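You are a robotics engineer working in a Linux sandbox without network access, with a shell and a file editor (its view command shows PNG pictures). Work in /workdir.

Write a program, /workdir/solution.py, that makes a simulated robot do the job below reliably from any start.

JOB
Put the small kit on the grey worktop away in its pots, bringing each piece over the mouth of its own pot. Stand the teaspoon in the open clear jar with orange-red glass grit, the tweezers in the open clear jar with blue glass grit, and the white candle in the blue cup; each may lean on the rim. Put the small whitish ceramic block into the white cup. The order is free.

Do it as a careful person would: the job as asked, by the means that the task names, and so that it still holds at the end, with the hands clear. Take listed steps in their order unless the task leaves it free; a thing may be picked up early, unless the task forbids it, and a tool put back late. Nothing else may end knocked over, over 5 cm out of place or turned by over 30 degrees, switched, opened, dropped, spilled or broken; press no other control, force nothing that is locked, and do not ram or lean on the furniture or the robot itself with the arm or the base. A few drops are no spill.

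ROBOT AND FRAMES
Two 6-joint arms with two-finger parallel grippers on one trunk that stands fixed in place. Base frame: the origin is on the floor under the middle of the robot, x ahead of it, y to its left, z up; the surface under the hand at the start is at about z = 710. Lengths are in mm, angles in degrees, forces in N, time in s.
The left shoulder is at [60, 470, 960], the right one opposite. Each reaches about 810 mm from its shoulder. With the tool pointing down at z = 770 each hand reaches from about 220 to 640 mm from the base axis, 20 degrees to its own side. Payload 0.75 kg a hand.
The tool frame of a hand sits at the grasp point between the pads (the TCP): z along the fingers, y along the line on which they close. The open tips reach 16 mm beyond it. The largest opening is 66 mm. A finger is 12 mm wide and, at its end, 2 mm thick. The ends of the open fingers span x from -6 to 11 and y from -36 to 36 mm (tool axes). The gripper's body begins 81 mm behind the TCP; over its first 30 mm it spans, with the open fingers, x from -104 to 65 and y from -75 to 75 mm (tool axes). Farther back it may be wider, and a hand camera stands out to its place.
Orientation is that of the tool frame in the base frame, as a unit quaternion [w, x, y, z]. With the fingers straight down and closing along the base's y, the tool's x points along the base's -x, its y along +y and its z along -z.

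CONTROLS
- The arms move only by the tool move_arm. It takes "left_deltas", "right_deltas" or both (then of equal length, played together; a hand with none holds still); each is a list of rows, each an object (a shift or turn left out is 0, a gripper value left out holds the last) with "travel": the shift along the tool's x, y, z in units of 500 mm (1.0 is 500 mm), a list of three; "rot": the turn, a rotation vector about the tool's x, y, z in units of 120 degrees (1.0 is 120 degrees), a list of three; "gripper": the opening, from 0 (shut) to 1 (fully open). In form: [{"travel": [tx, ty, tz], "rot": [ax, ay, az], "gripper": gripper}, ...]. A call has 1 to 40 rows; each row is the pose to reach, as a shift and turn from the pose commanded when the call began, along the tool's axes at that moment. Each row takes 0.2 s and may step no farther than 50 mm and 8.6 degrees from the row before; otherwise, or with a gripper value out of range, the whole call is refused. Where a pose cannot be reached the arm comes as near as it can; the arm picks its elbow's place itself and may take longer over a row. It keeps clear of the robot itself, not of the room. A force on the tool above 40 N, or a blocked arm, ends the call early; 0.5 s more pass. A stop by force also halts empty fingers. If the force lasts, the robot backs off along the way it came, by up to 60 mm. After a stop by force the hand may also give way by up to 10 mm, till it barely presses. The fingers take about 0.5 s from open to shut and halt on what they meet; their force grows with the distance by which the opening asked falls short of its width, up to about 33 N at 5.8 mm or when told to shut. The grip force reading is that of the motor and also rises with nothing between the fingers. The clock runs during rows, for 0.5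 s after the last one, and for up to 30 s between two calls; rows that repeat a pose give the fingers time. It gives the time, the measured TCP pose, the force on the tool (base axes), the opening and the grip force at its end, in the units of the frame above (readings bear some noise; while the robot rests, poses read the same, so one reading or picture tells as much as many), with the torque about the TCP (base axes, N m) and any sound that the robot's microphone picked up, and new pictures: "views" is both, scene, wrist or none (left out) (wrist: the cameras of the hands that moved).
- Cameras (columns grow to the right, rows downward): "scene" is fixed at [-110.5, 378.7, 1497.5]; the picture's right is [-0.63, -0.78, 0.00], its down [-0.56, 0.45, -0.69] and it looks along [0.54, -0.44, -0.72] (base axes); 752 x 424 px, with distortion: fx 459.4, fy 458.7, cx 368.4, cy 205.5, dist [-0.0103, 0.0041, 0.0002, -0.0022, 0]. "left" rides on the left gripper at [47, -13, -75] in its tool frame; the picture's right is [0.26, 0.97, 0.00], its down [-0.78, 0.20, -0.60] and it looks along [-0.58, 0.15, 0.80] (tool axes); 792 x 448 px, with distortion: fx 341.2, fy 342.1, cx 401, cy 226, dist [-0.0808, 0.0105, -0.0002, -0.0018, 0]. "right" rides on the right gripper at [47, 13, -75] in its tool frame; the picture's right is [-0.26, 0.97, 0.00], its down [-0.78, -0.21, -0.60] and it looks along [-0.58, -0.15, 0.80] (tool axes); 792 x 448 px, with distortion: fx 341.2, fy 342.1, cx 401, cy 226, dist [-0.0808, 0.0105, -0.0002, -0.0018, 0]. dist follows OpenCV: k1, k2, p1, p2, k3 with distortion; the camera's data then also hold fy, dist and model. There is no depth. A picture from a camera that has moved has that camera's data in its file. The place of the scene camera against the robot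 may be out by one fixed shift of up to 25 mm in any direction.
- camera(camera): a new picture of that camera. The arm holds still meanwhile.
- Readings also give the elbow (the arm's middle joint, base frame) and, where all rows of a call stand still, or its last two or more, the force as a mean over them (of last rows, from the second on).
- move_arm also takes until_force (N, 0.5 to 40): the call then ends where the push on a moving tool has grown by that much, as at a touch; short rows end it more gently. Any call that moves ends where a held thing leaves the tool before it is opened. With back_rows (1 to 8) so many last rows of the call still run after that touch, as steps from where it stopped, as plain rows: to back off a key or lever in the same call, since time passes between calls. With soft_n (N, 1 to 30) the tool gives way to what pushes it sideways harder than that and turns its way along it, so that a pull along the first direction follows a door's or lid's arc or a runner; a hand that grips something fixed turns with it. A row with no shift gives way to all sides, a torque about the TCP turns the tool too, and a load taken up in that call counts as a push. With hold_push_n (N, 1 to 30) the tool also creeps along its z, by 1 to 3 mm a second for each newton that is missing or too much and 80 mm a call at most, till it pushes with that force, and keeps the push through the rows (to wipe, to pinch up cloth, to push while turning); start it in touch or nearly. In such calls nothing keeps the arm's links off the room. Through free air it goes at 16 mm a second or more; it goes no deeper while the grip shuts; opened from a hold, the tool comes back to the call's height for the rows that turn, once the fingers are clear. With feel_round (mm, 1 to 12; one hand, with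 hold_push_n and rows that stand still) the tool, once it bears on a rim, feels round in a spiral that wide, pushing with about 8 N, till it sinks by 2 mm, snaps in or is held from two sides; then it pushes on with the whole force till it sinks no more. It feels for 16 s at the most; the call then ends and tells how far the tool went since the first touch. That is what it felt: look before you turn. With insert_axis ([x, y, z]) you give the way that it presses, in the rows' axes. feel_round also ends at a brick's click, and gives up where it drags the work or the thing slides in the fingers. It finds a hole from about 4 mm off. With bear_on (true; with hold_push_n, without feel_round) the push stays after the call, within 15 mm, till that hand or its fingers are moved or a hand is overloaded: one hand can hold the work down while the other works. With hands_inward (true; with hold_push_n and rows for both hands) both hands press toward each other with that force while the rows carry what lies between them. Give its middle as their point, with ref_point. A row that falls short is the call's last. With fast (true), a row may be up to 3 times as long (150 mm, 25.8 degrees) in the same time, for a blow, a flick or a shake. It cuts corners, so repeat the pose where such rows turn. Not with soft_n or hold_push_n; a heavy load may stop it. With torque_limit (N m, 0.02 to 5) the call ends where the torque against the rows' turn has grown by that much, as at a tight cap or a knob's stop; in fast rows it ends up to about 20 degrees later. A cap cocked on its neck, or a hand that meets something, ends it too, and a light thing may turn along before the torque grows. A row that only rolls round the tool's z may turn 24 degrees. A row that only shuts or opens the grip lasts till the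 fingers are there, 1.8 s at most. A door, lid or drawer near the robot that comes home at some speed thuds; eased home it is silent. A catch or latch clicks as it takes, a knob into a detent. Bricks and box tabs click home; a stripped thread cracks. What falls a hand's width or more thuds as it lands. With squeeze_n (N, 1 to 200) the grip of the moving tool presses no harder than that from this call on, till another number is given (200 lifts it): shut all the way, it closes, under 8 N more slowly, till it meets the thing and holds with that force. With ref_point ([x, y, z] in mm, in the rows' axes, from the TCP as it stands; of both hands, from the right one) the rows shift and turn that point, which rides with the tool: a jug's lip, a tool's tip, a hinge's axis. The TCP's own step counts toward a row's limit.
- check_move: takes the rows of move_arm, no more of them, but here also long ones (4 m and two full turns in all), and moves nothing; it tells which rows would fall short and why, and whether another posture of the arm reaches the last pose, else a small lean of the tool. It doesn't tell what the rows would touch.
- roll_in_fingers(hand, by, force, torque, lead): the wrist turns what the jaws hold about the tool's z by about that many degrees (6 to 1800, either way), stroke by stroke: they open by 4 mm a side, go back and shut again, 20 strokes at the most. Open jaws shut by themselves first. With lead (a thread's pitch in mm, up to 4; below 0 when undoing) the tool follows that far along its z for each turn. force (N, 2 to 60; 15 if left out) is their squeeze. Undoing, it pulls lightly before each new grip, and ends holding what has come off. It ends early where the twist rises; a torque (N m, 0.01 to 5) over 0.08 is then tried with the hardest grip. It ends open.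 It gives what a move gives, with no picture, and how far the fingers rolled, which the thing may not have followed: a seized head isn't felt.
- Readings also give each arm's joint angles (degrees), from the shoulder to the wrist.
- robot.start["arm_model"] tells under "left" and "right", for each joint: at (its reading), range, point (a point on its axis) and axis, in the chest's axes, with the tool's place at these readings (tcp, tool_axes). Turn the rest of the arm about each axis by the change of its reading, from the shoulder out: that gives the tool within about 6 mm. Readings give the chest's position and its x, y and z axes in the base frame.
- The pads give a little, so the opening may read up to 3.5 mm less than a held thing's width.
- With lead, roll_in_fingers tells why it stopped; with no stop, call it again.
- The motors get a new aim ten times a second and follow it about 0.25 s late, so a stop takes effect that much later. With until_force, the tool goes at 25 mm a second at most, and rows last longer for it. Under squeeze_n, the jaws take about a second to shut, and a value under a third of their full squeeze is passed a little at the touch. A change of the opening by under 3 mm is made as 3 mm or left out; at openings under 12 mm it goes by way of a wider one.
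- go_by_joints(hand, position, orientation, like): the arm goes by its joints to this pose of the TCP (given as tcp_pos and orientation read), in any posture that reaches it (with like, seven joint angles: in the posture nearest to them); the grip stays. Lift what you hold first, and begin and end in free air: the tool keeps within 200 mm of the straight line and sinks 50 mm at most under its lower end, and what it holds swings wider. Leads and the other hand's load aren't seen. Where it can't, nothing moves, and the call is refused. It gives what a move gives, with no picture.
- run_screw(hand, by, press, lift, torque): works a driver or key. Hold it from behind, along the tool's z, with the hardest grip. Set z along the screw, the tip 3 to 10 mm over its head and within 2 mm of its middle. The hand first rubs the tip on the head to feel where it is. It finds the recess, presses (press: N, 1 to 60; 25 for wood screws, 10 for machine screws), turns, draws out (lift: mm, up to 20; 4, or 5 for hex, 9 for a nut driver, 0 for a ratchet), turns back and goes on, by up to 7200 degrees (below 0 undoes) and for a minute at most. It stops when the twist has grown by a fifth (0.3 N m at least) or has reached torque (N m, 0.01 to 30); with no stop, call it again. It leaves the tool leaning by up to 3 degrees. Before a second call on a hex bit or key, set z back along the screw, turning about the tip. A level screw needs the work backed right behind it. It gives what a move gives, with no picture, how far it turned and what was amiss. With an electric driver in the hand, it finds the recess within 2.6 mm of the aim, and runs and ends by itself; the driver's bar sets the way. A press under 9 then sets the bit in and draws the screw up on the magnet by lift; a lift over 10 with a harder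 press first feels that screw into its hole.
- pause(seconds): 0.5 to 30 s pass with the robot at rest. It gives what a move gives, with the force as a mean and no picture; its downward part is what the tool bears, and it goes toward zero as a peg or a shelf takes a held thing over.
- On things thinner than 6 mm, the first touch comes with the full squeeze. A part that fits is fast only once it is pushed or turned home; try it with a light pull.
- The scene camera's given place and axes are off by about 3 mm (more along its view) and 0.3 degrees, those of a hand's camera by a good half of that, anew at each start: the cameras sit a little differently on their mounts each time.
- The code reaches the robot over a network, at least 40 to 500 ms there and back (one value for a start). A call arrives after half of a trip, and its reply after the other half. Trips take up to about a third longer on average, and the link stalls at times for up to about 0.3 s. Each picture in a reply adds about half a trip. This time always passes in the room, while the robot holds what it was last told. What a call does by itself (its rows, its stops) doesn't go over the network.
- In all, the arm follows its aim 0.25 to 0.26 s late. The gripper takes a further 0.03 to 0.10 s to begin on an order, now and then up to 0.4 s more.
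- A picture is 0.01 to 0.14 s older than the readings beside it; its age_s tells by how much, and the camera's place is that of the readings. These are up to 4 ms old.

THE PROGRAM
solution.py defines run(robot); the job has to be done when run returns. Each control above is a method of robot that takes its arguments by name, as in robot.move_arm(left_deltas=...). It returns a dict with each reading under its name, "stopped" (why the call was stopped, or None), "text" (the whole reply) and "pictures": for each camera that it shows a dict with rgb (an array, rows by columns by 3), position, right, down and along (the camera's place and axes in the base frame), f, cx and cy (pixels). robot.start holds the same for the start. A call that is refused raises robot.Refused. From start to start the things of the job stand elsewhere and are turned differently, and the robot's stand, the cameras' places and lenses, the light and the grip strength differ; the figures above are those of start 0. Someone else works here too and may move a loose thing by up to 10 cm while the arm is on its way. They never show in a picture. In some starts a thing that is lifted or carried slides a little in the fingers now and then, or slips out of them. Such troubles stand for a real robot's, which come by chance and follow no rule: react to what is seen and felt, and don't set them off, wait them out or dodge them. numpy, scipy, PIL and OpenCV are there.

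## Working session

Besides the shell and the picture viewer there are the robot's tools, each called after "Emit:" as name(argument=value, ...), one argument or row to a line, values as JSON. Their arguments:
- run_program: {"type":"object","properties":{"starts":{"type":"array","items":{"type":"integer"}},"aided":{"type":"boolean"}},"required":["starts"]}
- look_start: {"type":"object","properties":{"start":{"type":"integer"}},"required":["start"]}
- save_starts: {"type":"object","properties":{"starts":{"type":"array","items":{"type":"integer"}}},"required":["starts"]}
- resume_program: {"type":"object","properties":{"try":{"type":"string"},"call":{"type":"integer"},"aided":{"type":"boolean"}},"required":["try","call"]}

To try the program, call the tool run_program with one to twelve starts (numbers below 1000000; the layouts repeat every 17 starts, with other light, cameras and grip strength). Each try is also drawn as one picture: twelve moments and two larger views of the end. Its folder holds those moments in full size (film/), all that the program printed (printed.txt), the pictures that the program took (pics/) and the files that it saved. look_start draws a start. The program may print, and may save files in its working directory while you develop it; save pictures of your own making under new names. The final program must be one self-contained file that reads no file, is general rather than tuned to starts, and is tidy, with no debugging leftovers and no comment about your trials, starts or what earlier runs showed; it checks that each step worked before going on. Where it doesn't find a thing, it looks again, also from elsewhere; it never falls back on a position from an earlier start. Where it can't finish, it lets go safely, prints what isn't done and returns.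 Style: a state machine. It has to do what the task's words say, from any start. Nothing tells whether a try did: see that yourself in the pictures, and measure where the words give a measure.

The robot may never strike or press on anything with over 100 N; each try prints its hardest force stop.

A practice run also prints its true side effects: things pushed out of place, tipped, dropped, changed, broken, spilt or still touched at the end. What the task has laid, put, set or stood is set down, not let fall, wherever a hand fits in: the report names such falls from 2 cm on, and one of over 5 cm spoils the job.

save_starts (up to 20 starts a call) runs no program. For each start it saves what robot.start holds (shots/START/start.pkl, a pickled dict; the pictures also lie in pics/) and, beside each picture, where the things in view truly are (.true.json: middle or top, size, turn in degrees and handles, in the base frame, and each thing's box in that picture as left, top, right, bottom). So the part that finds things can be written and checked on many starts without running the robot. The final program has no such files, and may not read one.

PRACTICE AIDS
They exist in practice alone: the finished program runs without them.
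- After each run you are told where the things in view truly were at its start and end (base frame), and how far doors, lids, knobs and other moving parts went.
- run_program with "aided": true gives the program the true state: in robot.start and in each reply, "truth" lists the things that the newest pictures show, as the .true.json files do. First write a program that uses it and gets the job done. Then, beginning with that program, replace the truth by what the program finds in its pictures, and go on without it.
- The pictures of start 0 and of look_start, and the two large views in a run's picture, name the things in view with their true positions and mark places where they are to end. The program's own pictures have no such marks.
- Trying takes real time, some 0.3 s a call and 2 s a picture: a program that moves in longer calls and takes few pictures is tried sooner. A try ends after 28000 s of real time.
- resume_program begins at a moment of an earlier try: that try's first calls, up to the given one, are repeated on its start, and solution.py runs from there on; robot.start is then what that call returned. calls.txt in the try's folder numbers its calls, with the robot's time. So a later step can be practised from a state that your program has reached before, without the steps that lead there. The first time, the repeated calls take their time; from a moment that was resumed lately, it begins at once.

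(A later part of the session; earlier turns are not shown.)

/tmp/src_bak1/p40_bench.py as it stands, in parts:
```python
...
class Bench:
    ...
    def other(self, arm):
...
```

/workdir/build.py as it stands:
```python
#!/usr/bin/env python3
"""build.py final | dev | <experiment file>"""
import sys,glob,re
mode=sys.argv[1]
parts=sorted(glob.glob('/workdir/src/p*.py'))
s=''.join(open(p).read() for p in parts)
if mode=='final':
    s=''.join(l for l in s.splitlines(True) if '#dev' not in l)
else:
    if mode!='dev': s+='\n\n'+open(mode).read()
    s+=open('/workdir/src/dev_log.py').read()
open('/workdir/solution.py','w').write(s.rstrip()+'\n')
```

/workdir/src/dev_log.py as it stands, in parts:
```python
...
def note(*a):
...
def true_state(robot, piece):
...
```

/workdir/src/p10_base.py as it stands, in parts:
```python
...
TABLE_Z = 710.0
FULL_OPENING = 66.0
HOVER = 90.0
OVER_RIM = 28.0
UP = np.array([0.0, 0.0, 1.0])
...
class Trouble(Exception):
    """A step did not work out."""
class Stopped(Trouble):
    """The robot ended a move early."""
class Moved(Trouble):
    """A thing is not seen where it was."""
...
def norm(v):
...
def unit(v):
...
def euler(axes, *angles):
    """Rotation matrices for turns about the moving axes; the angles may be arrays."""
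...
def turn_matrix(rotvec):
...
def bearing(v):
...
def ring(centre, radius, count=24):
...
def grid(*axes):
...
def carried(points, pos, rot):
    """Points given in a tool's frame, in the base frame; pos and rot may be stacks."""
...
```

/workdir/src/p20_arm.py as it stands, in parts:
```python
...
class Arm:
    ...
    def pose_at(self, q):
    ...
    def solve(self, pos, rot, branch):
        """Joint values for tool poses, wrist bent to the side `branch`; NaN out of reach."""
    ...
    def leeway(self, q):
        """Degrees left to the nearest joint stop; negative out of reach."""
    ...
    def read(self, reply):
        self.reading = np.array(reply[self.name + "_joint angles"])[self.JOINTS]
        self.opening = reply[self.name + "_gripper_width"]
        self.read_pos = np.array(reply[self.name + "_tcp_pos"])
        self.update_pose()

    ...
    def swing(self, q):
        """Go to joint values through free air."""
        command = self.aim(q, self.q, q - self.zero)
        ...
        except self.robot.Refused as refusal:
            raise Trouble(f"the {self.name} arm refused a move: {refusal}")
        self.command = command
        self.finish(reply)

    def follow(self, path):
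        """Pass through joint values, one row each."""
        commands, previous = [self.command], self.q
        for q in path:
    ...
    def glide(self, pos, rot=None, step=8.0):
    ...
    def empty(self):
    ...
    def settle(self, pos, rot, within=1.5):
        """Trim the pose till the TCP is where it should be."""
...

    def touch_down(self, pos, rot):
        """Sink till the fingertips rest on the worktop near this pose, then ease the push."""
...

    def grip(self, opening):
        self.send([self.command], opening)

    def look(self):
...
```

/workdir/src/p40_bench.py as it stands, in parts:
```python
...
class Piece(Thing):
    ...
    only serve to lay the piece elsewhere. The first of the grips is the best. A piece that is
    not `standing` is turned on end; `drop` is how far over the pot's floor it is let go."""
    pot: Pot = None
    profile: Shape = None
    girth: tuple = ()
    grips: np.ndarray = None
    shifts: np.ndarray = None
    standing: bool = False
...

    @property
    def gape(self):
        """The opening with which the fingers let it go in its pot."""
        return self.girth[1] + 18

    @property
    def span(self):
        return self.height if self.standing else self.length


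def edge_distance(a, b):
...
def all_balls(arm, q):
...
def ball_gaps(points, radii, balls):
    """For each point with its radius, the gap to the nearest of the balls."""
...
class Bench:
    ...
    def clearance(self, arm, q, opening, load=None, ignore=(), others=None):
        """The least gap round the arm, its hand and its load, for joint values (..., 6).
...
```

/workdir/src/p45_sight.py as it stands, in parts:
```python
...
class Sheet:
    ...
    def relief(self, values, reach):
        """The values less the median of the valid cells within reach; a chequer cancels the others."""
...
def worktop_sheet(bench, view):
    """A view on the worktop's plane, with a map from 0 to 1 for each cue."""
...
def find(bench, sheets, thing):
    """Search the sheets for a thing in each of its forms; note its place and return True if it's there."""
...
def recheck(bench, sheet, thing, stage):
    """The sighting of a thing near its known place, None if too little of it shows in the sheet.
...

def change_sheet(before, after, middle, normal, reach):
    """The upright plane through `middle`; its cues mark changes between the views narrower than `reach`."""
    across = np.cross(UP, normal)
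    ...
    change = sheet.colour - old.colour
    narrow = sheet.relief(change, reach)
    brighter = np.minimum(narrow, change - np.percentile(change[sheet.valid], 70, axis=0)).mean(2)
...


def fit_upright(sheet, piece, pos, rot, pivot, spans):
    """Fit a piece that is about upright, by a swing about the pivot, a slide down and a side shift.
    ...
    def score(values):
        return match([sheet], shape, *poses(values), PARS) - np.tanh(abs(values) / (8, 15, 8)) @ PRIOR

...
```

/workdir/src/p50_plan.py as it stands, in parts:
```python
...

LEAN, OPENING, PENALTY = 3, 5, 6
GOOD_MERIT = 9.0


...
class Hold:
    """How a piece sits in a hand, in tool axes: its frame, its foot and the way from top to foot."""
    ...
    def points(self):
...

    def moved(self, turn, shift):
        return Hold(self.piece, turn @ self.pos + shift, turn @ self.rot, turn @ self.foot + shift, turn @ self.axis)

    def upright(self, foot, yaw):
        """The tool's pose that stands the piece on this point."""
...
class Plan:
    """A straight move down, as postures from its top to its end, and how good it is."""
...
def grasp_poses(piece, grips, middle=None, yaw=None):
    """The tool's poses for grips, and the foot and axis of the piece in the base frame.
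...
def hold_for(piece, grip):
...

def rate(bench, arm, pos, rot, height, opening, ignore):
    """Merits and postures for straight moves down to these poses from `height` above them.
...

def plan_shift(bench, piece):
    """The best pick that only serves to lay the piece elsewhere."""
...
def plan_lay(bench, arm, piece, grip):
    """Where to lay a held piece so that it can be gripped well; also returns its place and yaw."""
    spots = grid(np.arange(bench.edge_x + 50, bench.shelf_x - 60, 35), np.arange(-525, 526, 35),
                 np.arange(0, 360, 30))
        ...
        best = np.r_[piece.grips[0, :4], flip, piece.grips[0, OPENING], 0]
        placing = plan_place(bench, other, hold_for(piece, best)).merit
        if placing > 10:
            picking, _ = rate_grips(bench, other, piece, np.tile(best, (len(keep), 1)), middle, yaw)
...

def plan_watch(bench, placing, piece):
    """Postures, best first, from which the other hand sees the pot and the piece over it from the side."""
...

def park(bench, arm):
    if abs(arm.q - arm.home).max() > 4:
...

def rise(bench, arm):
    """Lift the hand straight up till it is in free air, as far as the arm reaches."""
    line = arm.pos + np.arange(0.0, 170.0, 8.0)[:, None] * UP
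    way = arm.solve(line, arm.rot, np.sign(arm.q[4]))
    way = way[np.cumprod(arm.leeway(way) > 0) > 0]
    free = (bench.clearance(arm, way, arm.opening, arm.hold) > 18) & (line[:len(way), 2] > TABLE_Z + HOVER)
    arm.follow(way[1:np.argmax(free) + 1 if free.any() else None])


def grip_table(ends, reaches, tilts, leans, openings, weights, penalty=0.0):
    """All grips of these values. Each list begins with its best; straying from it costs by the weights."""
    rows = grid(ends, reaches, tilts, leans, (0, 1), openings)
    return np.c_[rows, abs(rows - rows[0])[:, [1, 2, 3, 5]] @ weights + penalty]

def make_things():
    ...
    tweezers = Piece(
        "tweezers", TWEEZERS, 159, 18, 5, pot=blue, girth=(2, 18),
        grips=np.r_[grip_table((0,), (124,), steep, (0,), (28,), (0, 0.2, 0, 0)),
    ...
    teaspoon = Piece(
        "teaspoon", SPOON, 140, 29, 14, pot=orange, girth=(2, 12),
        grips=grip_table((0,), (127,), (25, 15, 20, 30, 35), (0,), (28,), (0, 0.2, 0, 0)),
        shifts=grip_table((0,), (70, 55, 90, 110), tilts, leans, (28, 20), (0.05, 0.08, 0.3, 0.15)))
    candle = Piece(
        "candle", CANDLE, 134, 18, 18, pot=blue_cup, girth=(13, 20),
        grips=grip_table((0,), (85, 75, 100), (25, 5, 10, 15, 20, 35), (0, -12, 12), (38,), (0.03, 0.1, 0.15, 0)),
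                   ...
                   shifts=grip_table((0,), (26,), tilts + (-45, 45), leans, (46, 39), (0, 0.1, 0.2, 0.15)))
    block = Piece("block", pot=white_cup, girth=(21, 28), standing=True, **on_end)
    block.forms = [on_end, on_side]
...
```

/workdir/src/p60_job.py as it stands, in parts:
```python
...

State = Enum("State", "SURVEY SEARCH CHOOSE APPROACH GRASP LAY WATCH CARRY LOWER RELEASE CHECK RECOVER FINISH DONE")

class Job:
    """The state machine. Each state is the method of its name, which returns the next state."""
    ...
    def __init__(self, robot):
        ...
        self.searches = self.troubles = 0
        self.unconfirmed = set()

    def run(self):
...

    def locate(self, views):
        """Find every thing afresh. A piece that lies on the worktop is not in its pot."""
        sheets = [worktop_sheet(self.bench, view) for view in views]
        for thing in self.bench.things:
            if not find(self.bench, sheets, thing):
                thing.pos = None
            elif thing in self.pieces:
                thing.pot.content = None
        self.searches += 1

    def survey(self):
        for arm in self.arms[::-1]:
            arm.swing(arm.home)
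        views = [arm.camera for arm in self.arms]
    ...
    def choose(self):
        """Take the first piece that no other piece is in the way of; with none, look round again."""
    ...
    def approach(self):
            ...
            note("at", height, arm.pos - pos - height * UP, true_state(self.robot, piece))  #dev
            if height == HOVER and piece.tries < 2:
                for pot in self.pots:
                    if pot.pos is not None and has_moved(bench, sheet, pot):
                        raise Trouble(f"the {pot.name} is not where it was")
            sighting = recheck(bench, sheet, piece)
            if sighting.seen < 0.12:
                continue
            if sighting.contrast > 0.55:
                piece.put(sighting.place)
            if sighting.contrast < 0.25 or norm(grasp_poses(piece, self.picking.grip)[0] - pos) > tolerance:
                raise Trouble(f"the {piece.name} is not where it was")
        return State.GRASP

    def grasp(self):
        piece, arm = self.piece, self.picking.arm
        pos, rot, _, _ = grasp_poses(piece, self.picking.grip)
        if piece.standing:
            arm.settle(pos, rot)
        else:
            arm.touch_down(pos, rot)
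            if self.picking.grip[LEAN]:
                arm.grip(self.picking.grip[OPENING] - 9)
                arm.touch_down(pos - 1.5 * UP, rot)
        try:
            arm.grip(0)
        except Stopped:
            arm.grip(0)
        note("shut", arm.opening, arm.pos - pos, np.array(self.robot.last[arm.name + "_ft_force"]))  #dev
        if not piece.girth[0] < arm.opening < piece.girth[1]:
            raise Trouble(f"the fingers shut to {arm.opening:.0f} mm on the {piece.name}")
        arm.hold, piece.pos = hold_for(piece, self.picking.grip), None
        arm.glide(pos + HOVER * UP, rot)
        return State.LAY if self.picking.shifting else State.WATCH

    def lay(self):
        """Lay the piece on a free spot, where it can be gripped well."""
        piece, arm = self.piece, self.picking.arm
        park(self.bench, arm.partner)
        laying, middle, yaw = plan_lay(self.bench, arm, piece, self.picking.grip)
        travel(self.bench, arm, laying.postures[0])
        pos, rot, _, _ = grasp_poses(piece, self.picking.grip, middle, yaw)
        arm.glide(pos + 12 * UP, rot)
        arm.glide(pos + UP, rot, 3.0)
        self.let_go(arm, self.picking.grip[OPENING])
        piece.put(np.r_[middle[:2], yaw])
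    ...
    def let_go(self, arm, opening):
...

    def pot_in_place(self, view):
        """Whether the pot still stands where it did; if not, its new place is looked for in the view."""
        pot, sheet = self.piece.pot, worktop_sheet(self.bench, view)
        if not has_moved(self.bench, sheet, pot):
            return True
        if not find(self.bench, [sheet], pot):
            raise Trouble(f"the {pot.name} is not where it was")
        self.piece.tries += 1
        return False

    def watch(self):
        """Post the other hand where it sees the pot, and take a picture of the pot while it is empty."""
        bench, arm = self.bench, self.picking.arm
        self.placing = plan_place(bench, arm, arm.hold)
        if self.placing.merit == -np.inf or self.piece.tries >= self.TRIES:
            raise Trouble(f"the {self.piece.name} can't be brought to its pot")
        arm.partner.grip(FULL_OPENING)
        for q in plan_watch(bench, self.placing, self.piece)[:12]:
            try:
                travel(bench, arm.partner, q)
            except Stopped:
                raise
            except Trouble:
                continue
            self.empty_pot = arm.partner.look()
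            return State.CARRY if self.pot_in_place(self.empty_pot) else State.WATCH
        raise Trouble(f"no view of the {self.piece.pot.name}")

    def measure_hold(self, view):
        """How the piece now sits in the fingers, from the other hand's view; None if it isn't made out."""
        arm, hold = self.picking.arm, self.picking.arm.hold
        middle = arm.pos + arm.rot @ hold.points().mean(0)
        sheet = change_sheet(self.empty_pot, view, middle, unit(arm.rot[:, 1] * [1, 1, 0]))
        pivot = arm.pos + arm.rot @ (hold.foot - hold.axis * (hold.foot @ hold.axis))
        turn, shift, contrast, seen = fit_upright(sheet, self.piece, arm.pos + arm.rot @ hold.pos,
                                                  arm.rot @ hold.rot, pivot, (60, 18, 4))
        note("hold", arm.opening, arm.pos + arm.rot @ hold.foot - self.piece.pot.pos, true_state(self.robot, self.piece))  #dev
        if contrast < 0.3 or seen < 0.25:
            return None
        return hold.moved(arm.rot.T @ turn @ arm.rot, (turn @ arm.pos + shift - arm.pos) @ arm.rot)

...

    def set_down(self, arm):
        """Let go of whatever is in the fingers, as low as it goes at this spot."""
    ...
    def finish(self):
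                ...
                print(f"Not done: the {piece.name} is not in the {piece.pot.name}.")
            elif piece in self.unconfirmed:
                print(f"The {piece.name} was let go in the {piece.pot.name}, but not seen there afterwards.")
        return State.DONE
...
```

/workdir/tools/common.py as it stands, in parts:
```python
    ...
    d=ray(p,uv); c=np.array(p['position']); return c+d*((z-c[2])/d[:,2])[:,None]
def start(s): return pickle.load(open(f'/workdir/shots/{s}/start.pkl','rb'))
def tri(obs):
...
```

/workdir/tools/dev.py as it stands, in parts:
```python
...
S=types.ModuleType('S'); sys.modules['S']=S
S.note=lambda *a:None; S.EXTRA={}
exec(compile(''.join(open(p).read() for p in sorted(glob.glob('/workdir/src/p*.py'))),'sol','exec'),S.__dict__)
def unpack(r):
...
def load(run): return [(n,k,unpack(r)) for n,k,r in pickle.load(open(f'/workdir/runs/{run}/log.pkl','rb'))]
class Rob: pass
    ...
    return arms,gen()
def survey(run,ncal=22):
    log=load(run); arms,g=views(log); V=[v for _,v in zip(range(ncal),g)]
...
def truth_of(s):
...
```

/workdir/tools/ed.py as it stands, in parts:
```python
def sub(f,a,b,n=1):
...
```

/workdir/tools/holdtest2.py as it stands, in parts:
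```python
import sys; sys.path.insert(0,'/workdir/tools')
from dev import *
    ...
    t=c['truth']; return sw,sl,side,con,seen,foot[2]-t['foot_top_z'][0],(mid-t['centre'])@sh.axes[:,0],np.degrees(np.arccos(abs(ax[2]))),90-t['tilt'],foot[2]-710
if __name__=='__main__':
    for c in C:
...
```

```bash
cd /workdir && export OMP_NUM_THREADS=1; grep -h REFUSED runs/01*/notes.txt | head -5; cat > /tmp/e.py <<'E'
import sys,re; sys.path.insert(0,'/workdir/tools')
from ed import sub
def between(f,a,b,new):
    p='/workdir/src/'+f; s=open(p).read(); i=s.index(a); j=s.index(b,i) if b else len(s); open(p,'w').write(s[:i]+new+s[j:])
sub('p45_sight.py','PARS) - np.tanh(abs(values) / (8, 15, 8)) @ PRIOR','(0, 0)) - np.tanh(abs(values) / (8, 15, 8)) @ (0.03, 0.02, 0.02)')

# arm
sub('p20_arm.py','''        self.opening = reply[self.name + "_gripper_width"]
''','''        self.opening = reply[self.name + "_gripper_width"]
        self.push = reply[self.name + "_ft_force"][2]
''')
sub('p20_arm.py','''        self.command = command
        self.finish(reply)

    def follow''','''        self.command = command
        self.finish(reply)
        if norm(self.pos - self.pose_at(q)[0]) > 30:
            raise Stopped(f"the {self.name} arm did not arrive")

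    def follow''')
between('p20_arm.py','    def touch_down','    def grip(','''    def touch_down(self, pos, rot, first=1.0, last=14.0):
        """Sink through these depths under a pose till the hand lags or pushes, then ease the push."""
        for depth in np.arange(first, last, 1.7):
            self.glide(pos - depth * UP, rot, 2.0)
            note("touch", depth, self.pos - pos, np.array(self.robot.last[self.name + "_ft_force"]))  #dev
            if self.pos[2] - pos[2] + depth > 3.0 or self.push > 18:
                break
        self.follow([self.q])

''')

# bench
between('p40_bench.py','    @property\n    def gape','    @property\n    def span','')
sub('p40_bench.py','''    not `standing` is turned on end; `drop` is how far over the pot's floor it is let go."""''','''    not `standing` is turned on end. `gape` is the opening that lets it go in its pot, and its
    foot is first aimed `drop` over the pot's floor."""''')
sub('p40_bench.py','''    girth: tuple = ()
''','''    girth: tuple = ()
    gape: float = 0.0
''')
s=open('/workdir/src/p40_bench.py').read().rstrip()+'''

    def travel_gaps(self, arm, q):
        """For postures (n, 6): the clearance in free air; the gap that the load keeps if it swings
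        down in the fingers; and how far it is from the worktop's edge, should it slip out."""
        pos = arm.pose_at(q)[0]
        gaps = np.full((len(q), 3), 99.0)
        gaps[:, 0] = np.minimum(self.clearance(arm, q, arm.opening, arm.hold), pos[:, 2] - TABLE_Z - 40)
        if arm.hold:
            hanging = pos[:, None] - np.linspace(0, norm(arm.hold.points()).max(), 5)[:, None] * UP
            gaps[:, 1] = np.minimum(self.distance(hanging) - arm.hold.radius, hanging[..., 2] - TABLE_Z).min(1)
            gaps[:, 2] = carried(arm.hold.points(), *arm.pose_at(q))[..., 0].mean(1) - self.edge_x
        return gaps


'''
open('/workdir/src/p40_bench.py','w').write(s)

# plan
sub('p50_plan.py','''LEAN, OPENING, PENALTY = 3, 5, 6
GOOD_MERIT = 9.0
''','''REACH, LEAN, OPENING, PENALTY = 1, 3, 5, 6
GOOD_MERIT = 8.0
JOINT_WEIGHTS = np.array([2, 2, 2, 1, 1, 0.5])
''')
between('p50_plan.py','    def moved(self','    def upright','''    @property
    def pivot(self):
        return self.foot - self.axis * (self.foot @ self.axis)

    def slipped(self, turn, slide):
        """The hold after the piece has slid toward its foot and turned about the grip."""
        shift = self.pivot + turn @ (slide * self.axis - self.pivot)
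        return Hold(self.piece, turn @ self.pos + shift, turn @ self.rot, turn @ self.foot + shift, turn @ self.axis)

''')
between('p50_plan.py','def rate(bench','def plan_shift','''def rate(bench, arm, pos, rot, height, opening, ignore, start):
    """Merits and postures for straight moves down to these poses from `height` above them.

    The merit is the clearance in mm, less some points for a long way from the posture `start`,
    and for coming near a joint's stop, a stretched elbow or a straight wrist.
    """
    line = pos[:, None] + np.array([height, height / 2, 0])[:, None] * UP
    q = np.stack([arm.solve(line, rot[:, None], branch) for branch in (1, -1)], 1)
    with np.errstate(invalid="ignore"):
        bend = np.minimum(abs(q[..., 4]), abs(q[..., 4] - arm.zero[4]))
        ease = np.min([arm.leeway(q) - 4, 2 * (bend - 8), q[..., 2] - arm.crank - 22], 0).min(-1)
        ease = np.minimum(ease, 30 - abs(np.diff(q, axis=2)).max((2, 3)))
        effort = 0.3 * np.maximum(16 - ease, 0) + norm((q[:, :, 0] - start) * JOINT_WEIGHTS) / 100
        effort = np.where(ease > 0, effort, np.inf)
    q, effort = q[np.arange(len(q)), effort.argmin(1)], effort.min(1)
    gap, able = np.zeros(len(q)), np.isfinite(effort)
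    if able.any():
        opening = np.broadcast_to(opening, len(q))[able, None]
        gap[able] = bench.clearance(arm, q[able], opening, ignore=ignore, others=[arm.partner.home]).min(-1)
    return np.where(gap > 3, np.minimum(gap, 20) + 0.1 * np.minimum(gap, 50) - effort, -np.inf), q


def rate_grips(bench, arm, piece, grips, middle=None, yaw=None):
    pos, rot, _, _ = grasp_poses(piece, grips, middle, yaw)
    merit, q = rate(bench, arm, pos, rot, HOVER, grips[:, OPENING], [piece], arm.q if arm.hold else arm.home)
    return merit - grips[:, PENALTY], q


def plan_place(bench, arm, hold, start, yaws=np.arange(0.0, 360.0, 10.0)):
    """From over the pot's mouth down to its floor."""
    piece, pot = hold.piece, hold.piece.pot
    depth = pot.floor + piece.drop
    pos, rot = hold.upright(pot.pos + depth * UP, yaws)
    merit, q = rate(bench, arm, pos, rot, pot.height + OVER_RIM - depth, piece.gape,
                    [piece, pot] if piece.standing else [piece], start)
    return Plan(merit.max(), arm, q[np.argmax(merit)])


def plan_pick(bench, piece):
    """The best pick, judged together with the placing that its hold allows."""
    best = Plan()
    for arm in bench.arms:
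        merits, postures = rate_grips(bench, arm, piece, piece.grips)
        for k in np.argsort(-merits):
            if merits[k] <= best.merit:
                break
            grip = piece.grips[k]
            placing = plan_place(bench, arm, hold_for(piece, grip), postures[k, 0])
            merit = min(merits[k], placing.merit - grip[PENALTY])
            if merit > best.merit:
                best = Plan(merit, arm, postures[k], grip)
    return best


''')
sub('p50_plan.py','plan_place(bench, other, hold_for(piece, best)).merit\n        if placing > 10:','plan_place(bench, other, hold_for(piece, best), other.home).merit\n        if placing > GOOD_MERIT:')
sub('p50_plan.py','np.arange(-525, 526, 35)','np.arange(-455, 456, 35)')
between('p50_plan.py','def plan_watch','def park(','''def plan_watch(bench, placing, piece, shunned):
    """Postures, best first, from which the other hand sees the pot and the piece over it from the side.

    `shunned` are places of the camera that have not served.
    """
    holder, arm, pot = placing.arm, placing.arm.partner, piece.pot
    heights = np.linspace(0, pot.height + OVER_RIM + piece.span, 6)
    sights = np.r_[pot.pos + heights[:, None] * UP, ring(pot.pos, pot.width / 2, 4),
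                   ring(pot.pos + (pot.height + OVER_RIM + 25) * UP, 55, 4)]
    turn, distance, slope, spin, nod = grid(np.arange(0, 360, 15), (250, 310, 380), (24, 38),
                                            np.arange(0, 360, 45), (8, 16, 23)).T
    gaze = euler("ZYZ", turn, 90 + slope, spin) @ euler("X", -nod)
    eye = pot.pos + heights[-1] / 2 * UP - distance[:, None] * euler("ZY", turn, 90 + slope)[..., 2]
    rot = gaze @ arm.camera.tool_rot.T
    pos = eye - rot @ arm.camera.tool_pos
    pixels = arm.camera.pixels((sights - eye[:, None]) @ gaze).astype(np.float32)
    shown = cv2.remap(arm.camera.free, pixels, None, cv2.INTER_NEAREST)
    aside = abs(unit(pot.pos + heights[-1] / 2 * UP - eye) @ holder.pose_at(placing.postures[0])[1][:, 1])
    fit = np.all([shown.mean(1) > 0.6, aside > 0.45] + [norm(eye - place) > 110 for place in shunned], 0)
    ranked = []
    for branch in (1, -1):
        q = arm.solve(pos, rot, branch)
        good = np.flatnonzero(fit & (arm.leeway(q) > 4) & (abs(q[:, 4] - arm.zero[4]) > 10))
        if not len(good):
            continue
        q = q[good]
        gap = bench.clearance(arm, q, FULL_OPENING, others=[holder.q, *placing.postures])
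        rays = sights + np.linspace(0.08, 0.8, 8)[:, None, None, None] * (eye[good, None] - sights)
        room = np.min([bench.distance(rays, [pot]), ball_gaps(rays, 0, all_balls(holder, holder.q)),
                       ball_gaps(rays, -15, all_balls(holder, placing.postures[0]))], 0)
        merit = (np.minimum(gap, 50) + np.minimum(arm.leeway(q), 15) + 130 * (shown[good] * (room.min(0) > 5)).mean(1)
                 + 60 * np.minimum(aside[good], 0.75) - abs(q[:, 3]) / 10 - distance[good] / 20)
        ranked += zip(merit[gap > 20], q[gap > 20])
    return [q for _, q in sorted(ranked, key=lambda entry: -entry[0])]


def connect(start, goal, ways, free):
    """A path from start to goal by some of the ways, grown from both ends; None if there is none."""
    trees = [[start]], [[goal]]
    for way in ways:
        links = []
        for tree in trees:
            nearest = sorted(tree[1:], key=lambda path: norm((path[-1] - way) * JOINT_WEIGHTS))[:3]
            links.append(next((path + [way] for path in tree[:1] + nearest if free(path[-1], way)), None))
            if links[-1]:
                tree.append(links[-1])
        if all(links):
            path, short = links[0] + links[1][-2::-1], [0]
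            while short[-1] < len(path) - 1:
                short.append(next((k for k in range(len(path) - 1, short[-1] + 1, -1)
                                   if free(path[short[-1]], path[k])), short[-1] + 1))
            return [path[k] for k in short[1:]]
    return None


def route(bench, arm, goal):
    """Postures that lead to the goal through free air; if possible, with a load that may swing or drop."""
    def free(a, b):
        return (bench.travel_gaps(arm, np.linspace(a, b, int(abs(b - a).max() / 4) + 2)) >= needed).all()

    ends = bench.travel_gaps(arm, np.array([arm.q, goal]))
    if arm.leeway(goal) < 0 or ends[1, 0] < 0:
        raise Trouble(f"no room for the {arm.name} arm")
    chance = np.random.default_rng(0)
    spread = np.array([15, 20, 20, 30, 30, 30]) * chance.random((2000, 1)) * 2.5
    ways = arm.q + chance.random((2000, 1)) * (goal - arm.q) + chance.normal(size=(2000, 6)) * spread
    ways = ways[arm.leeway(ways) > 5]
    ways = ways[np.argsort(norm((ways - arm.q) * JOINT_WEIGHTS) + norm((ways - goal) * JOINT_WEIGHTS))]
    for wanted, count in (((22, 10, 50), 150), ((22, -999, -999), 150), ((10, -999, -999), 600)):
        needed = np.minimum(wanted, ends.min(0) - 3)
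        if free(arm.q, goal):
            return [goal]
        roomy = ways[(bench.travel_gaps(arm, ways) > needed + 5).all(1)]
        path = connect(arm.q, goal, np.r_[roomy[:count // 2], chance.permutation(roomy)[:count // 2]], free)
        if path:
            note("route", len(path), wanted)  #dev
            return path
    raise Trouble(f"no free way for the {arm.name} arm")


def travel(bench, arm, goal):
    for way in route(bench, arm, goal):
        legs = int((abs(way - arm.q) / [35, 35, 35, 70, 60, 100]).max()) + 1
        for q in np.linspace(arm.q, way, legs + 1)[1:]:
            arm.swing(q)


''')
between('p50_plan.py','def rise(bench','def grip_table','''def rise(bench, arm):
    """Lift the hand straight up till it is in free air, as far as the arm reaches."""
    line = arm.pos + np.arange(0.0, 170.0, 10.0)[:, None] * UP
    way = arm.solve(line, arm.rot, np.sign(arm.q[4]))
    smooth = np.r_[True, abs(np.diff(way, axis=0)).max(1) < 12]
    way = way[np.cumprod((arm.leeway(way) > 0) & smooth) > 0]
    if len(way) > 1:
        gaps = bench.travel_gaps(arm, way)
        height = np.minimum(gaps[:, 1] + 8, line[:len(way), 2] - TABLE_Z - HOVER + 18)
        arm.follow(way[1:np.argmax(np.minimum(gaps[:, 0], 18) + np.minimum(height, 18) / 10) + 1])


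''')
sub('p50_plan.py','pot=blue, girth=(2, 18),','pot=blue, girth=(2, 18), gape=34,')
sub('p50_plan.py','pot=orange, girth=(2, 12),\n        grips=grip_table((0,), (127,), (25, 15, 20, 30, 35), (0,), (28,), (0, 0.2, 0, 0)),','pot=orange, girth=(2, 12), gape=30,\n        grips=grip_table((0,), (122, 128), (25, 15, 20, 30, 35), (0,), (28,), (0.6, 0.2, 0, 0)),')
sub('p50_plan.py','pot=blue_cup, girth=(13, 20),','pot=blue_cup, girth=(13, 20), gape=42,')
sub('p50_plan.py','pot=white_cup, girth=(21, 28),','pot=white_cup, girth=(21, 28), gape=37,')

# job
between('p60_job.py','    def locate(','    def survey','''    def locate(self, views):
        """Find afresh all that isn't seen to be put away. A piece on the worktop is not in its pot."""
        sheets = [worktop_sheet(self.bench, view) for view in views]
        for thing in self.bench.things:
            if thing in self.done:
                continue
            if not find(self.bench, sheets, thing):
                thing.pos = None
            elif thing in self.pieces:
                thing.pot.content = None
        self.searches += 1

''')
sub('p60_job.py','        self.unconfirmed = set()\n','        self.done, self.poor_views = [], []\n')
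between('p60_job.py','            if height == HOVER and piece.tries < 2:','        return State.GRASP','''            for pot in self.pots:
                if height == HOVER and pot.pos is not None:
                    recheck(bench, sheet, pot, piece.name)
            sighting = recheck(bench, sheet, piece, height)
            if sighting and sighting.contrast > 0.55:
                piece.put(sighting.place)
            if norm(grasp_poses(piece, self.picking.grip)[0] - pos) > tolerance:
                raise Moved(f"the {piece.name} is not where it was")
''')
between('p60_job.py','    def grasp(self)','    def lay(','''    def grasp(self):
        """Grip and lift. A grip that fails is less favoured from then on."""
        piece, arm, grip = self.piece, self.picking.arm, self.picking.grip
        pos, rot, _, _ = grasp_poses(piece, grip)
        if piece.standing:
            arm.settle(pos, rot)
        else:
            arm.touch_down(pos, rot)
            if grip[LEAN]:
                arm.grip(grip[OPENING] - 9)
                arm.touch_down(pos, rot, 2.5)
        try:
            arm.grip(0)
        except Stopped:
            arm.grip(0)
        note("shut", arm.opening, arm.pos - pos, np.array(self.robot.last[arm.name + "_ft_force"]))  #dev
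        if not piece.girth[0] < arm.opening < piece.girth[1]:
            for table in (piece.grips, piece.shifts):
                table[table[:, REACH] == grip[REACH], PENALTY] += 3
            raise Trouble(f"the fingers shut to {arm.opening:.0f} mm on the {piece.name}")
        arm.hold, piece.pos, self.poor_views = hold_for(piece, grip), None, []
        arm.glide(pos + HOVER * UP, rot)
        rise(self.bench, arm)
        return State.LAY if self.picking.shifting else State.WATCH

''')
sub('p60_job.py','''        arm.glide(pos + 12 * UP, rot)
        arm.glide(pos + UP, rot, 3.0)
''','''        arm.glide(pos + 12 * UP, rot)
        arm.touch_down(pos, rot, -7.0, 0.0)
''')
between('p60_job.py','    def pot_in_place','    def set_down','''    def pot_in_place(self, view):
        """Whether the pot still stands where it did; if not, its new place is looked for in the view."""
        pot, sheet = self.piece.pot, worktop_sheet(self.bench, view)
        try:
            recheck(self.bench, sheet, pot, "watch")
        except Moved:
            place = pot.pos
            if not find(self.bench, [sheet], pot):
                raise
            if norm(pot.pos - place) > 12:
                self.piece.tries += 1
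                return False
            pot.pos = place
        return True

    def watch(self):
        """Post the other hand where it sees the pot, and take a picture of the pot while it is empty."""
        bench, arm = self.bench, self.picking.arm
        self.placing = plan_place(bench, arm, arm.hold, arm.q)
        note("placing", self.placing.merit, self.placing.postures[0])  #dev
        if self.placing.merit == -np.inf or self.piece.tries >= self.TRIES:
            raise Trouble(f"the {self.piece.name} can't be brought to its pot")
        arm.partner.grip(FULL_OPENING)
        for q in plan_watch(bench, self.placing, self.piece, self.poor_views)[:12]:
            try:
                travel(bench, arm.partner, q)
            except Stopped:
                raise
            except Trouble:
                continue
            self.empty_pot = arm.partner.look()
            return State.CARRY if self.pot_in_place(self.empty_pot) else State.WATCH
        raise Trouble(f"no view of the {self.piece.pot.name}")

    def watch_again(self):
        rise(self.bench, self.picking.arm)
        park(self.bench, self.picking.arm)
        return State.WATCH

    def measure_hold(self, view):
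        """How the piece now sits in the fingers, from the other hand's view; None if it isn't made out."""
        arm, hold = self.picking.arm, self.picking.arm.hold
        normal = unit(arm.rot[:, 1] * [1, 1, 0])
        sheet = change_sheet(self.empty_pot, view, arm.pos + arm.rot @ hold.points().mean(0), normal, self.piece)
        swing, slide, _, contrast, seen = fit_upright(sheet, self.piece, arm.pos + arm.rot @ hold.pos,
                                                      arm.rot @ hold.rot, arm.pos + arm.rot @ hold.pivot, (70, 48, 4))
        note("hold", arm.opening, arm.pos + arm.rot @ hold.foot - self.piece.pot.pos, true_state(self.robot, self.piece))  #dev
        if contrast < 0.3 or seen < 0.3:
            return None
        swung = abs(np.radians(swing)) * norm(hold.foot) > 7.5
        return hold.slipped(turn_matrix(swung * swing * normal @ arm.rot), slide if abs(slide) > 13 else 0.0)

    def carry(self):
        """Bring the piece upright over the pot's mouth, and correct for how it sits in the fingers."""
        bench, piece, arm = self.bench, self.piece, self.picking.arm
        travel(bench, arm, self.placing.postures[0])
        for _ in range(4):
            arm.settle(*arm.pose_at(self.placing.postures[0]))
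            view = arm.partner.look()
            if not self.pot_in_place(view):
                return self.watch_again()
            hold = arm.hold if piece.standing else self.measure_hold(view)
            if hold is None and not self.poor_views:
                self.poor_views.append(view.pos)
                return self.watch_again()
            if hold is None or norm(hold.foot - arm.hold.foot) < 1:
                return State.LOWER
            arm.hold = hold
            self.placing = plan_place(bench, arm, hold, arm.q, bearing(arm.rot[:, 1]) + np.array([-90.0]))
            if self.placing.merit == -np.inf:
                piece.tries += 1
                return self.watch_again()
        raise Trouble(f"the {piece.name} doesn't come to rest over its pot")

    def lower(self):
        """Down to the mouth and, if the pot is still there, on till the piece stands on its floor."""
        piece, pot, arm = self.piece, self.piece.pot, self.picking.arm
        pos, rot = arm.pose_at(self.placing.postures[-1])
        for height in (pot.height - pot.floor - piece.drop + 12, 9):
            arm.glide(pos + height * UP, rot, 5.0)
            if not self.pot_in_place(arm.partner.look()):
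                return self.watch_again()
        depths = np.arange(0.0, 12.0)
        way = arm.solve(pos - depths[:, None] * UP, rot, np.sign(arm.q[4]))
        room = self.bench.clearance(arm, way, piece.gape, ignore=[pot] if piece.standing else []) > 4
        arm.touch_down(pos, rot, -6.0, np.cumprod(room & (arm.leeway(way) > 0)).sum())
        note("down", arm.pos - pos, true_state(self.robot, self.piece))  #dev
        return State.RELEASE

    def release(self):
        arm = self.picking.arm
        self.let_go(arm, self.piece.gape)
        self.piece.pot.content = self.piece
        arm.glide(*arm.pose_at(self.placing.postures[0]), 6.0)
        return State.CHECK

    def check(self):
        """See that the piece has stayed in its pot; if it isn't seen there, look round."""
        piece, pot, arm = self.piece, self.piece.pot, self.picking.arm
        rise(self.bench, arm)
        park(self.bench, arm)
        view = arm.partner.look()
        park(self.bench, arm.partner)
        hold = hold_for(piece, self.picking.grip)
        foot = pot.pos + pot.floor * UP
        pos, rot = hold.upright(foot, bearing(arm.pose_at(self.placing.postures[0])[1][:, 1]) - 90)
        sheet = change_sheet(self.empty_pot, view, foot + piece.span / 2 * UP,
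                             unit((view.pos - foot) * [1, 1, 0]), piece)
        *_, contrast, _ = fit_upright(sheet, piece, pos + rot @ hold.pos, rot @ hold.rot, foot, (36, 6, 20))
        note("check", true_state(self.robot, piece))  #dev
        if contrast < 0.2:
            return State.SEARCH
        self.done.append(piece)
        return State.CHOOSE

    # trouble, and the end

    def recover(self):
        """Set down what is still held, get the hands clear and look round again."""
        if self.bench.edge_x is None:
            return State.SURVEY if self.troubles < 3 else State.FINISH
        if self.piece:
            piece, arm = self.piece, self.picking.arm
            piece.tries += 1
            if not arm.empty and self.failed not in (State.LAY, State.RECOVER):
                rise(self.bench, arm)
                self.picking.shifting = False
                return State.LAY
            over_pot = (self.failed in (State.CARRY, State.LOWER)
                        and norm((arm.pos - piece.pot.pos)[:2]) < piece.pot.width / 2)
            self.set_down(arm)
            if over_pot:
                piece.pot.content = piece
                return State.CHECK
        for arm in self.arms:
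            rise(self.bench, arm)
        return State.SEARCH

''')
sub('p60_job.py','''            elif piece in self.unconfirmed:
                print(f"The {piece.name} was let go in the {piece.pot.name}, but not seen there afterwards.")''','''            elif piece not in self.done:
                print(f"Not confirmed: the {piece.name} was not seen in the {piece.pot.name}.")''')
sub('p45_sight.py','''def change_sheet(before, after, middle, normal, reach):
    """The upright plane through `middle`; its cues mark changes between the views narrower than `reach`."""''','''def change_sheet(before, after, middle, normal, piece):
    """The upright plane through `middle`; its cues mark changes between the views as narrow as the piece."""''')
sub('p45_sight.py','sheet.relief(change, reach)','sheet.relief(change, min(1.5 * piece.height + 2, 45))')
E
python3 /tmp/e.py; cat > tools/plantest.py <<'E'
import sys; sys.path.insert(0,'/workdir/tools')
from dev import *
import time
def setup(s):
    rob=Rob(); rob.start=pickle.load(open(f'/workdir/shots/{s}/start.pkl','rb')); J=S.Job(rob); b=J.bench
    for a in J.arms: a.q=a.home; a.pos,a.rot=a.pose_at(a.q)
    T=truth_of(s)
    for t in b.things:
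        if t.name in T: t.put(np.r_[T[t.name]['c'][:2],T[t.name]['yaw']+(90 if t.name=='candle' else 0)])
        else: t.pos=np.array({12:[530,200,710.],13:[498,106,710.]}[s])
    b.shelf_x=T['candle']['c'][0]+297; b.edge_x=b.shelf_x-375
    for a in J.arms: a.follow=lambda path,a=a:len(path) and put(a,path[-1])
    return J
def put(a,q): a.q=q; a.pos,a.rot=a.pose_at(q)
N=[]
S.note=lambda *a:N.append(a)
def go(b,a,q):
    N.clear(); r=S.route(b,a,q); put(a,q); w=N[-1][2] if N else None
    return str(len(r))+('' if w is None or w[1]>0 else '*' if w[0]>10 else '**')
def play(J,verbose=True):
    b=J.bench; out=[]
    for _ in range(9):
        if J.choose().name!='APPROACH': break
        p,pl=J.piece,J.picking; a=pl.arm; o=p.name[:4]+f" {a.name[0]}{pl.grip[:6].astype(int)} {pl.merit:.0f}"
        try:
            go(b,a.partner,a.partner.home); a.opening=pl.grip[5]; R=[go(b,a,pl.postures[0])]; a.hold=S.hold_for(p,pl.grip); p.pos=None; a.opening=10; S.rise(b,a)
            if pl.shifting:
                la,m,y=S.plan_lay(b,a,p,pl.grip); R+=[go(b,a,la.postures[0])]; p.put(np.r_[m[:2],y]); p.shifted+=1; a.hold=None; o+=f" SHIFT->{m[:2].astype(int)} {y:.0f}"
            else:
                pc=S.plan_place(b,a,a.hold,a.q); W=S.plan_watch(b,pc,p,[]); o+=f" w{len(W)}"
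                R+=[go(b,a.partner,W[0]),go(b,a,pc.postures[0])]; a.hold=None; p.pot.content=p; a.opening=p.gape; S.rise(b,a); R+=[go(b,a,a.home),go(b,a.partner,a.partner.home)]
            o+=' '+''.join(R)
        except (S.Trouble,IndexError) as t: o+=f' !!{t}'; out.append(o); break
        out.append(' '.join(o.split()))
    return ' | '.join(out)+(' LEFT' if any(p.pot.content is None for p in J.pieces) else '')
if __name__=='__main__':
  for s in map(int,sys.argv[1:]):
    t0=time.time(); print(s,play(setup(s)),round(time.time()-t0,1),flush=True)
E
(python3 tools/plantest.py 0 1 2 3 4 5 6 7 8 > /tmp/p1.txt 2>&1 &); python3 tools/plantest.py 9 10 11 12 13 14 15 16 > /tmp/p2.txt 2>&1; sleep 10; cat /tmp/p1.txt /tmp/p2.txt
```

```text
[376] REFUSED go_by_joints it found no way there; nothing moved
0 twee l[ 0 150 10 0 0 33] 17 w1156 11311 | teas l[ 0 128 25 0 1 28] 17 w913 11211 | bloc r[ 0 48 8 0 0 46] 21 w524 11111 | cand l[ 0 85 25 12 1 38] 18 w284 11211 5.7
1 twee l[ 1 128 20 0 0 28] 15 w860 11211 | teas r[ 0 128 25 0 1 28] 17 w658 11211 | bloc r[ 1 48 0 0 1 46] 24 w134 11111 | cand l[ 0 85 25 12 1 38] 20 w603 11511 5.8
2 twee l[ 0 55 -8 -20 1 22] -0 SHIFT->[360 105] 90 11 | twee r[ 0 150 15 0 0 33] 17 w1194 11211 | teas r[ 0 128 15 0 1 28] 12 w737 11211 | bloc r[ 0 48 0 0 1 46] 24 w183 11111 | cand l[ 0 85 25 12 1 38] 20 w641 11211 6.9
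3 twee l[ 0 150 10 0 1 33] 18 w337 11211 | teas l[ 0 122 25 0 1 28] 14 w586 11211 | bloc r[ 1 48 0 0 1 46] 22 w165 11111 | cand l[ 0 85 5 0 0 38] 17 w136 11231 6.5
4 twee l[ 0 150 10 0 0 33] 15 w774 11311 | teas r[ 0 110 16 -10 1 28] 14 SHIFT->[ 450 -140] 30 14 | teas r[ 0 128 20 0 1 28] 16 w805 11211 | bloc r[ 1 48 0 0 0 46] 24 w18 11111 | cand l[ 0 65 0 0 1 38] 24 SHIFT->[310 315] 90 11 | cand l[ 0 100 25 0 1 38] 22 w246 12312 12.7
5 twee l[ 0 90 0 0 1 30] 22 SHIFT->[310 35] 270 11 | twee l[ 0 150 15 0 0 33] 19 w1121 11311 | teas r[ 0 128 25 0 1 28] 17 w961 11311 | bloc r[ 1 48 0 0 1 46] 24 w418 11111 | cand l[ 0 75 25 12 1 38] 8 w524 11211 7.7
6 twee l[ 0 124 15 0 0 28] 14 w903 11211 | teas r[ 0 70 16 0 1 28] 22 SHIFT->[310 -70] 90 11 | teas r[ 0 128 25 0 1 28] 17 w864 11211 | bloc r[ 1 48 -8 0 1 46] 20 w443 11111 | cand l[ 0 65 0 0 1 38] 24 SHIFT->[310 315] 90 11 | cand l[ 0 100 25 0 0 38] 22 w83 21211 9.5
7 twee l[ 0 150 10 0 0 33] 17 w828 11211 | teas r[ 0 70 -16 0 0 28] 20 SHIFT->[ 295 -105] 90 11 | teas r[ 0 128 20 0 0 28] 16 w1088 11211 | bloc r[ 0 48 0 0 1 46] 24 w71 11111 | cand l[ 0 30 0 0 1 38] 22 SHIFT->[295 280] 90 12 | cand l[ 0 85 25 0 1 38] 22 w39 11311 8.3
8 twee l[ 0 124 20 0 0 28] 15 w1256 11211 | teas r[ 0 70 -24 0 0 28] 20 SHIFT->[345 -70] 300 11 | teas l[ 0 128 25 0 1 28] 17 w504 21311 | bloc r[ 0 48 16 0 0 46] 20 w258 11111 | cand l[ 0 65 0 0 1 38] 24 SHIFT->[310 315] 90 11 | cand l[ 0 85 25 0 0 38] 22 w241 21411 10.1
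9 twee l[ 0 65 -8 0 0 30] 20 SHIFT->[380 245] 180 13 | twee l[ 0 150 15 0 1 33] 16 w403 11211 | teas l[ 0 128 25 0 0 28] 15 w714 21211 | bloc r[ 0 48 0 0 1 46] 24 w227 11111 | cand l[ 0 65 0 0 1 38] 24 SHIFT->[310 315] 90 11 | cand l[ 0 85 25 0 1 38] 22 w96 11211 9.4
10 twee l[ 0 150 15 0 0 33] 18 w1276 11211 | teas l[ 0 55 0 0 1 28] 19 SHIFT->[275 35] 90 12 | teas r[ 0 128 25 0 1 28] 17 w210 11411 | bloc r[ 0 48 0 0 0 46] 24 w568 11111 | cand l[ 0 65 0 0 1 38] 24 SHIFT->[310 315] 90 11 | cand l[ 0 100 25 0 0 38] 22 w81 11211 8.2
11 twee l[ 0 150 15 0 1 33] 13 w813 11411 | teas r[ 0 128 25 0 1 28] 17 w827 11211 | bloc r[ 1 48 -8 0 1 46] 20 w459 12112 | cand l[ 0 85 25 12 1 38] 18 w335 11211 7.5
12 twee l[ 0 150 15 0 0 33] 19 w1407 11211 | teas r[ 0 128 25 0 0 28] 17 w492 11211 | bloc r[ 0 48 -8 0 1 46] 19 w196 11111 | cand l[ 0 85 25 12 1 38] 20 w369 11211 5.5
13 twee l[ 1 128 20 0 1 28] 15 w737 11211 | teas r[ 0 128 25 0 0 28] 17 w1119 11211 | bloc r[ 0 48 8 0 0 46] 20 w809 11111 | cand l[ 0 85 25 12 1 38] 18 w157 11211 6.3
14 twee l[ 0 42 24 0 0 22] 7 SHIFT->[450 420] 330 13 | twee l[ 0 150 10 0 1 33] 17 w1153 11211 | teas r[ 0 122 15 0 0 28] 9 w989 11211 | bloc r[ 1 48 0 0 1 46] 24 w115 11111 | cand l[ 0 65 0 0 1 38] 24 SHIFT->[310 315] 90 11 | cand l[ 0 100 25 0 1 38] 22 w109 11311 10.6
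15 twee l[ 0 55 0 0 0 22] 16 SHIFT->[380 420] 150 12 | twee l[ 0 150 10 0 0 33] 16 w628 11211 | teas l[ 0 70 16 0 1 28] 20 SHIFT->[380 35] 30 11 | teas r[ 0 128 25 0 1 28] 18 w255 11311 | bloc r[ 0 48 0 0 1 46] 22 w153 11111 | cand l[ 0 65 0 -10 1 38] 20 SHIFT->[310 385] 270 11 | cand l[ 0 85 25 0 1 38] 22 w512 11211 9.7
16 twee l[ 0 42 0 0 0 30] 21 SHIFT->[275 245] 270 11 | twee l[ 0 124 20 0 0 28] 15 w1069 11211 | teas l[ 0 70 0 10 1 28] 18 SHIFT->[310 140] 90 12 | teas r[ 0 128 25 0 1 28] 16 w734 11311 | bloc r[ 1 48 -16 0 1 46] 15 w269 12111 | cand l[ 0 65 0 0 1 38] 24 SHIFT->[310 385] 270 11 | cand l[ 0 85 25 0 0 38] 22 w241 11531 10.3
```

```bash
cd /workdir; export OMP_NUM_THREADS=1; grep -B4 -A3 REFUSED runs/01*/notes.txt | cut -c1-200; cat /tmp/f1.txt | tail -3; cat > /tmp/r.py <<'E'
import sys; sys.path.insert(0,'/workdir/tools')
from dev import *
for run in ['011_start3','011_start4','011_start5']:
    t=open(f'/workdir/runs/{run}/notes.txt').read()
    if 'REFUSED' in t:
        log=pickle.load(open(f'/workdir/runs/{run}/log.pkl','rb'))
        for n,k,r in log[372:378]: print(run,n,k.get('hand'),np.array(k.get('like',[])),r['left_joint angles'],r['right_joint angles'])
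E
python3 /tmp/r.py
```

```text
runs/011_start3/notes.txt-[369] touch 1.00 [-0.5 -1.7  1.4] [-19.    3.   17.2]
runs/011_start3/notes.txt-[370] touch 2.70 [-0.5 -1.6  1.3] [-19.4  -0.2  21.9]
runs/011_start3/notes.txt-[372] shut 16.20 [0.2 0.6 1.8] [-11.7   1.5   9.5]
runs/011_start3/notes.txt-[373] STATE WATCH candle
runs/011_start3/notes.txt:[376] REFUSED go_by_joints it found no way there; nothing moved
runs/011_start3/notes.txt-[379] recheck blue cup [0.2 3.7 0. ] 0.85 1.00
runs/011_start3/notes.txt-[379] STATE CARRY candle
runs/011_start3/notes.txt-[383] recheck blue cup [0.9 4.9 0. ] 0.81 1.00
008_start15 98 -red grit 4/0 c6.6 | blue grit 4/0 c7.3 | blue cup 7/0 c9.2 | white cup 3/0 c9.0 | candle 5/0 c9.4 | block 3/-2 c9.2 | teaspoon 3/1 c8.7 | tweezers 4/1 c8.0 35
008_start16 98 -red grit 4/0 c8.2 | blue grit 3/0 c6.6 | blue cup 4/0 c9.3 | white cup 5/0 c8.0 | candle 2/-0 c9.6 | block 5/2 c9.1 | teaspoon 3/1 c8.1 | tweezers 4/0 c8.5 36
008_start24 98 -red grit 2/0 c7.1 | blue grit 4/0 c8.2 | blue cup 7/0 c9.4 | white cup 1/0 c7.7 | candle 4/1 c9.4 | block 3/-0 c8.6 | teaspoon 4/-0 c8.2 | tweezers 4/1 c8.7 39
011_start3 move_arm None [] [14.2, 34.4, 0.0, 112.5, 1.2, 42.6, 14.6] [26.7, -5.4, 0.0, 91.1, 0.8, 109.0, 6.2]
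011_start3 move_arm None [] [14.0, 21.6, 0.0, 111.8, 0.7, 56.3, 15.3] [26.7, -5.4, 0.0, 91.1, 0.8, 109.0, 6.2]
011_start3 move_arm None [] [14.1, 21.5, 0.0, 111.8, 0.7, 56.5, 15.3] [26.6, -5.4, 0.0, 91.1, 0.6, 109.2, 6.2]
011_start3 go_by_joints right [39.5 13.4  0.  85.7  1.8 57.1 56.1] [14.1, 21.5, 0.0, 111.7, 0.7, 56.5, 15.3] [39.4, 13.7, 0.0, 86.4, 1.7, 57.6, 55.7]
011_start3 go_by_joints right [ 52.3  32.2   0.   81.1   2.6   5.2 105.7] [14.1, 21.5, 0.0, 111.7, 0.7, 56.5, 15.3] [52.1, 32.5, 0.0, 81.8, 3.2, 5.7, 105.0]
011_start3 go_by_joints right [54.9 43.   0.  59.4 15.9 25.6 50.5] [14.1, 21.5, 0.0, 111.7, 0.7, 56.5, 15.3] [54.8, 43.2, 0.0, 60.7, 16.5, 24.9, 50.1]
```

```bash
cd /workdir && export OMP_NUM_THREADS=1; cat > /tmp/e.py <<'E'
import sys,re; sys.path.insert(0,'/workdir/tools')
from ed import sub
sub('p20_arm.py','''        """Go to joint values through free air."""''','''        """Go to joint values through free air; a long move that is refused is tried in halves."""''')
sub('p20_arm.py','''            raise Trouble(f"the {self.name} arm refused a move: {refusal}")
''','''            if abs(q - self.q).max() < 16:
                raise Trouble(f"the {self.name} arm refused a move: {refusal}")
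            self.swing((self.q + q) / 2)
            return self.swing(q)
''')
sub('p50_plan.py','(122, 128), (25, 15, 20, 30, 35), (0,), (28,), (0.6, 0.2, 0, 0))','(125, 129), (25, 15, 20, 30, 35), (0,), (28,), (1.2, 0.2, 0, 0))')
E
python3 /tmp/e.py; python3 tools/plantest.py 0 14; ./build.py dev; python3 -c "import ast;ast.parse(open('solution.py').read())"; python3 -m pyflakes solution.py 2>&1 | head
```

```text
0 twee l[ 0 150 10 0 0 33] 17 w1156 11311 | teas l[ 0 125 25 0 0 28] 18 w911 11211 | bloc r[ 0 48 8 0 0 46] 21 w524 11111 | cand l[ 0 85 25 12 1 38] 18 w284 11211 5.0
14 twee l[ 0 42 24 0 0 22] 7 SHIFT->[450 420] 330 13 | twee l[ 0 150 10 0 1 33] 17 w1153 11211 | teas r[ 0 125 15 0 0 28] 8 w987 11311 | bloc r[ 1 48 0 0 1 46] 24 w115 11111 | cand l[ 0 65 0 0 1 38] 24 SHIFT->[310 315] 90 11 | cand l[ 0 100 25 0 1 38] 22 w109 11311 9.8
python3.13: No module named pyflakes
```

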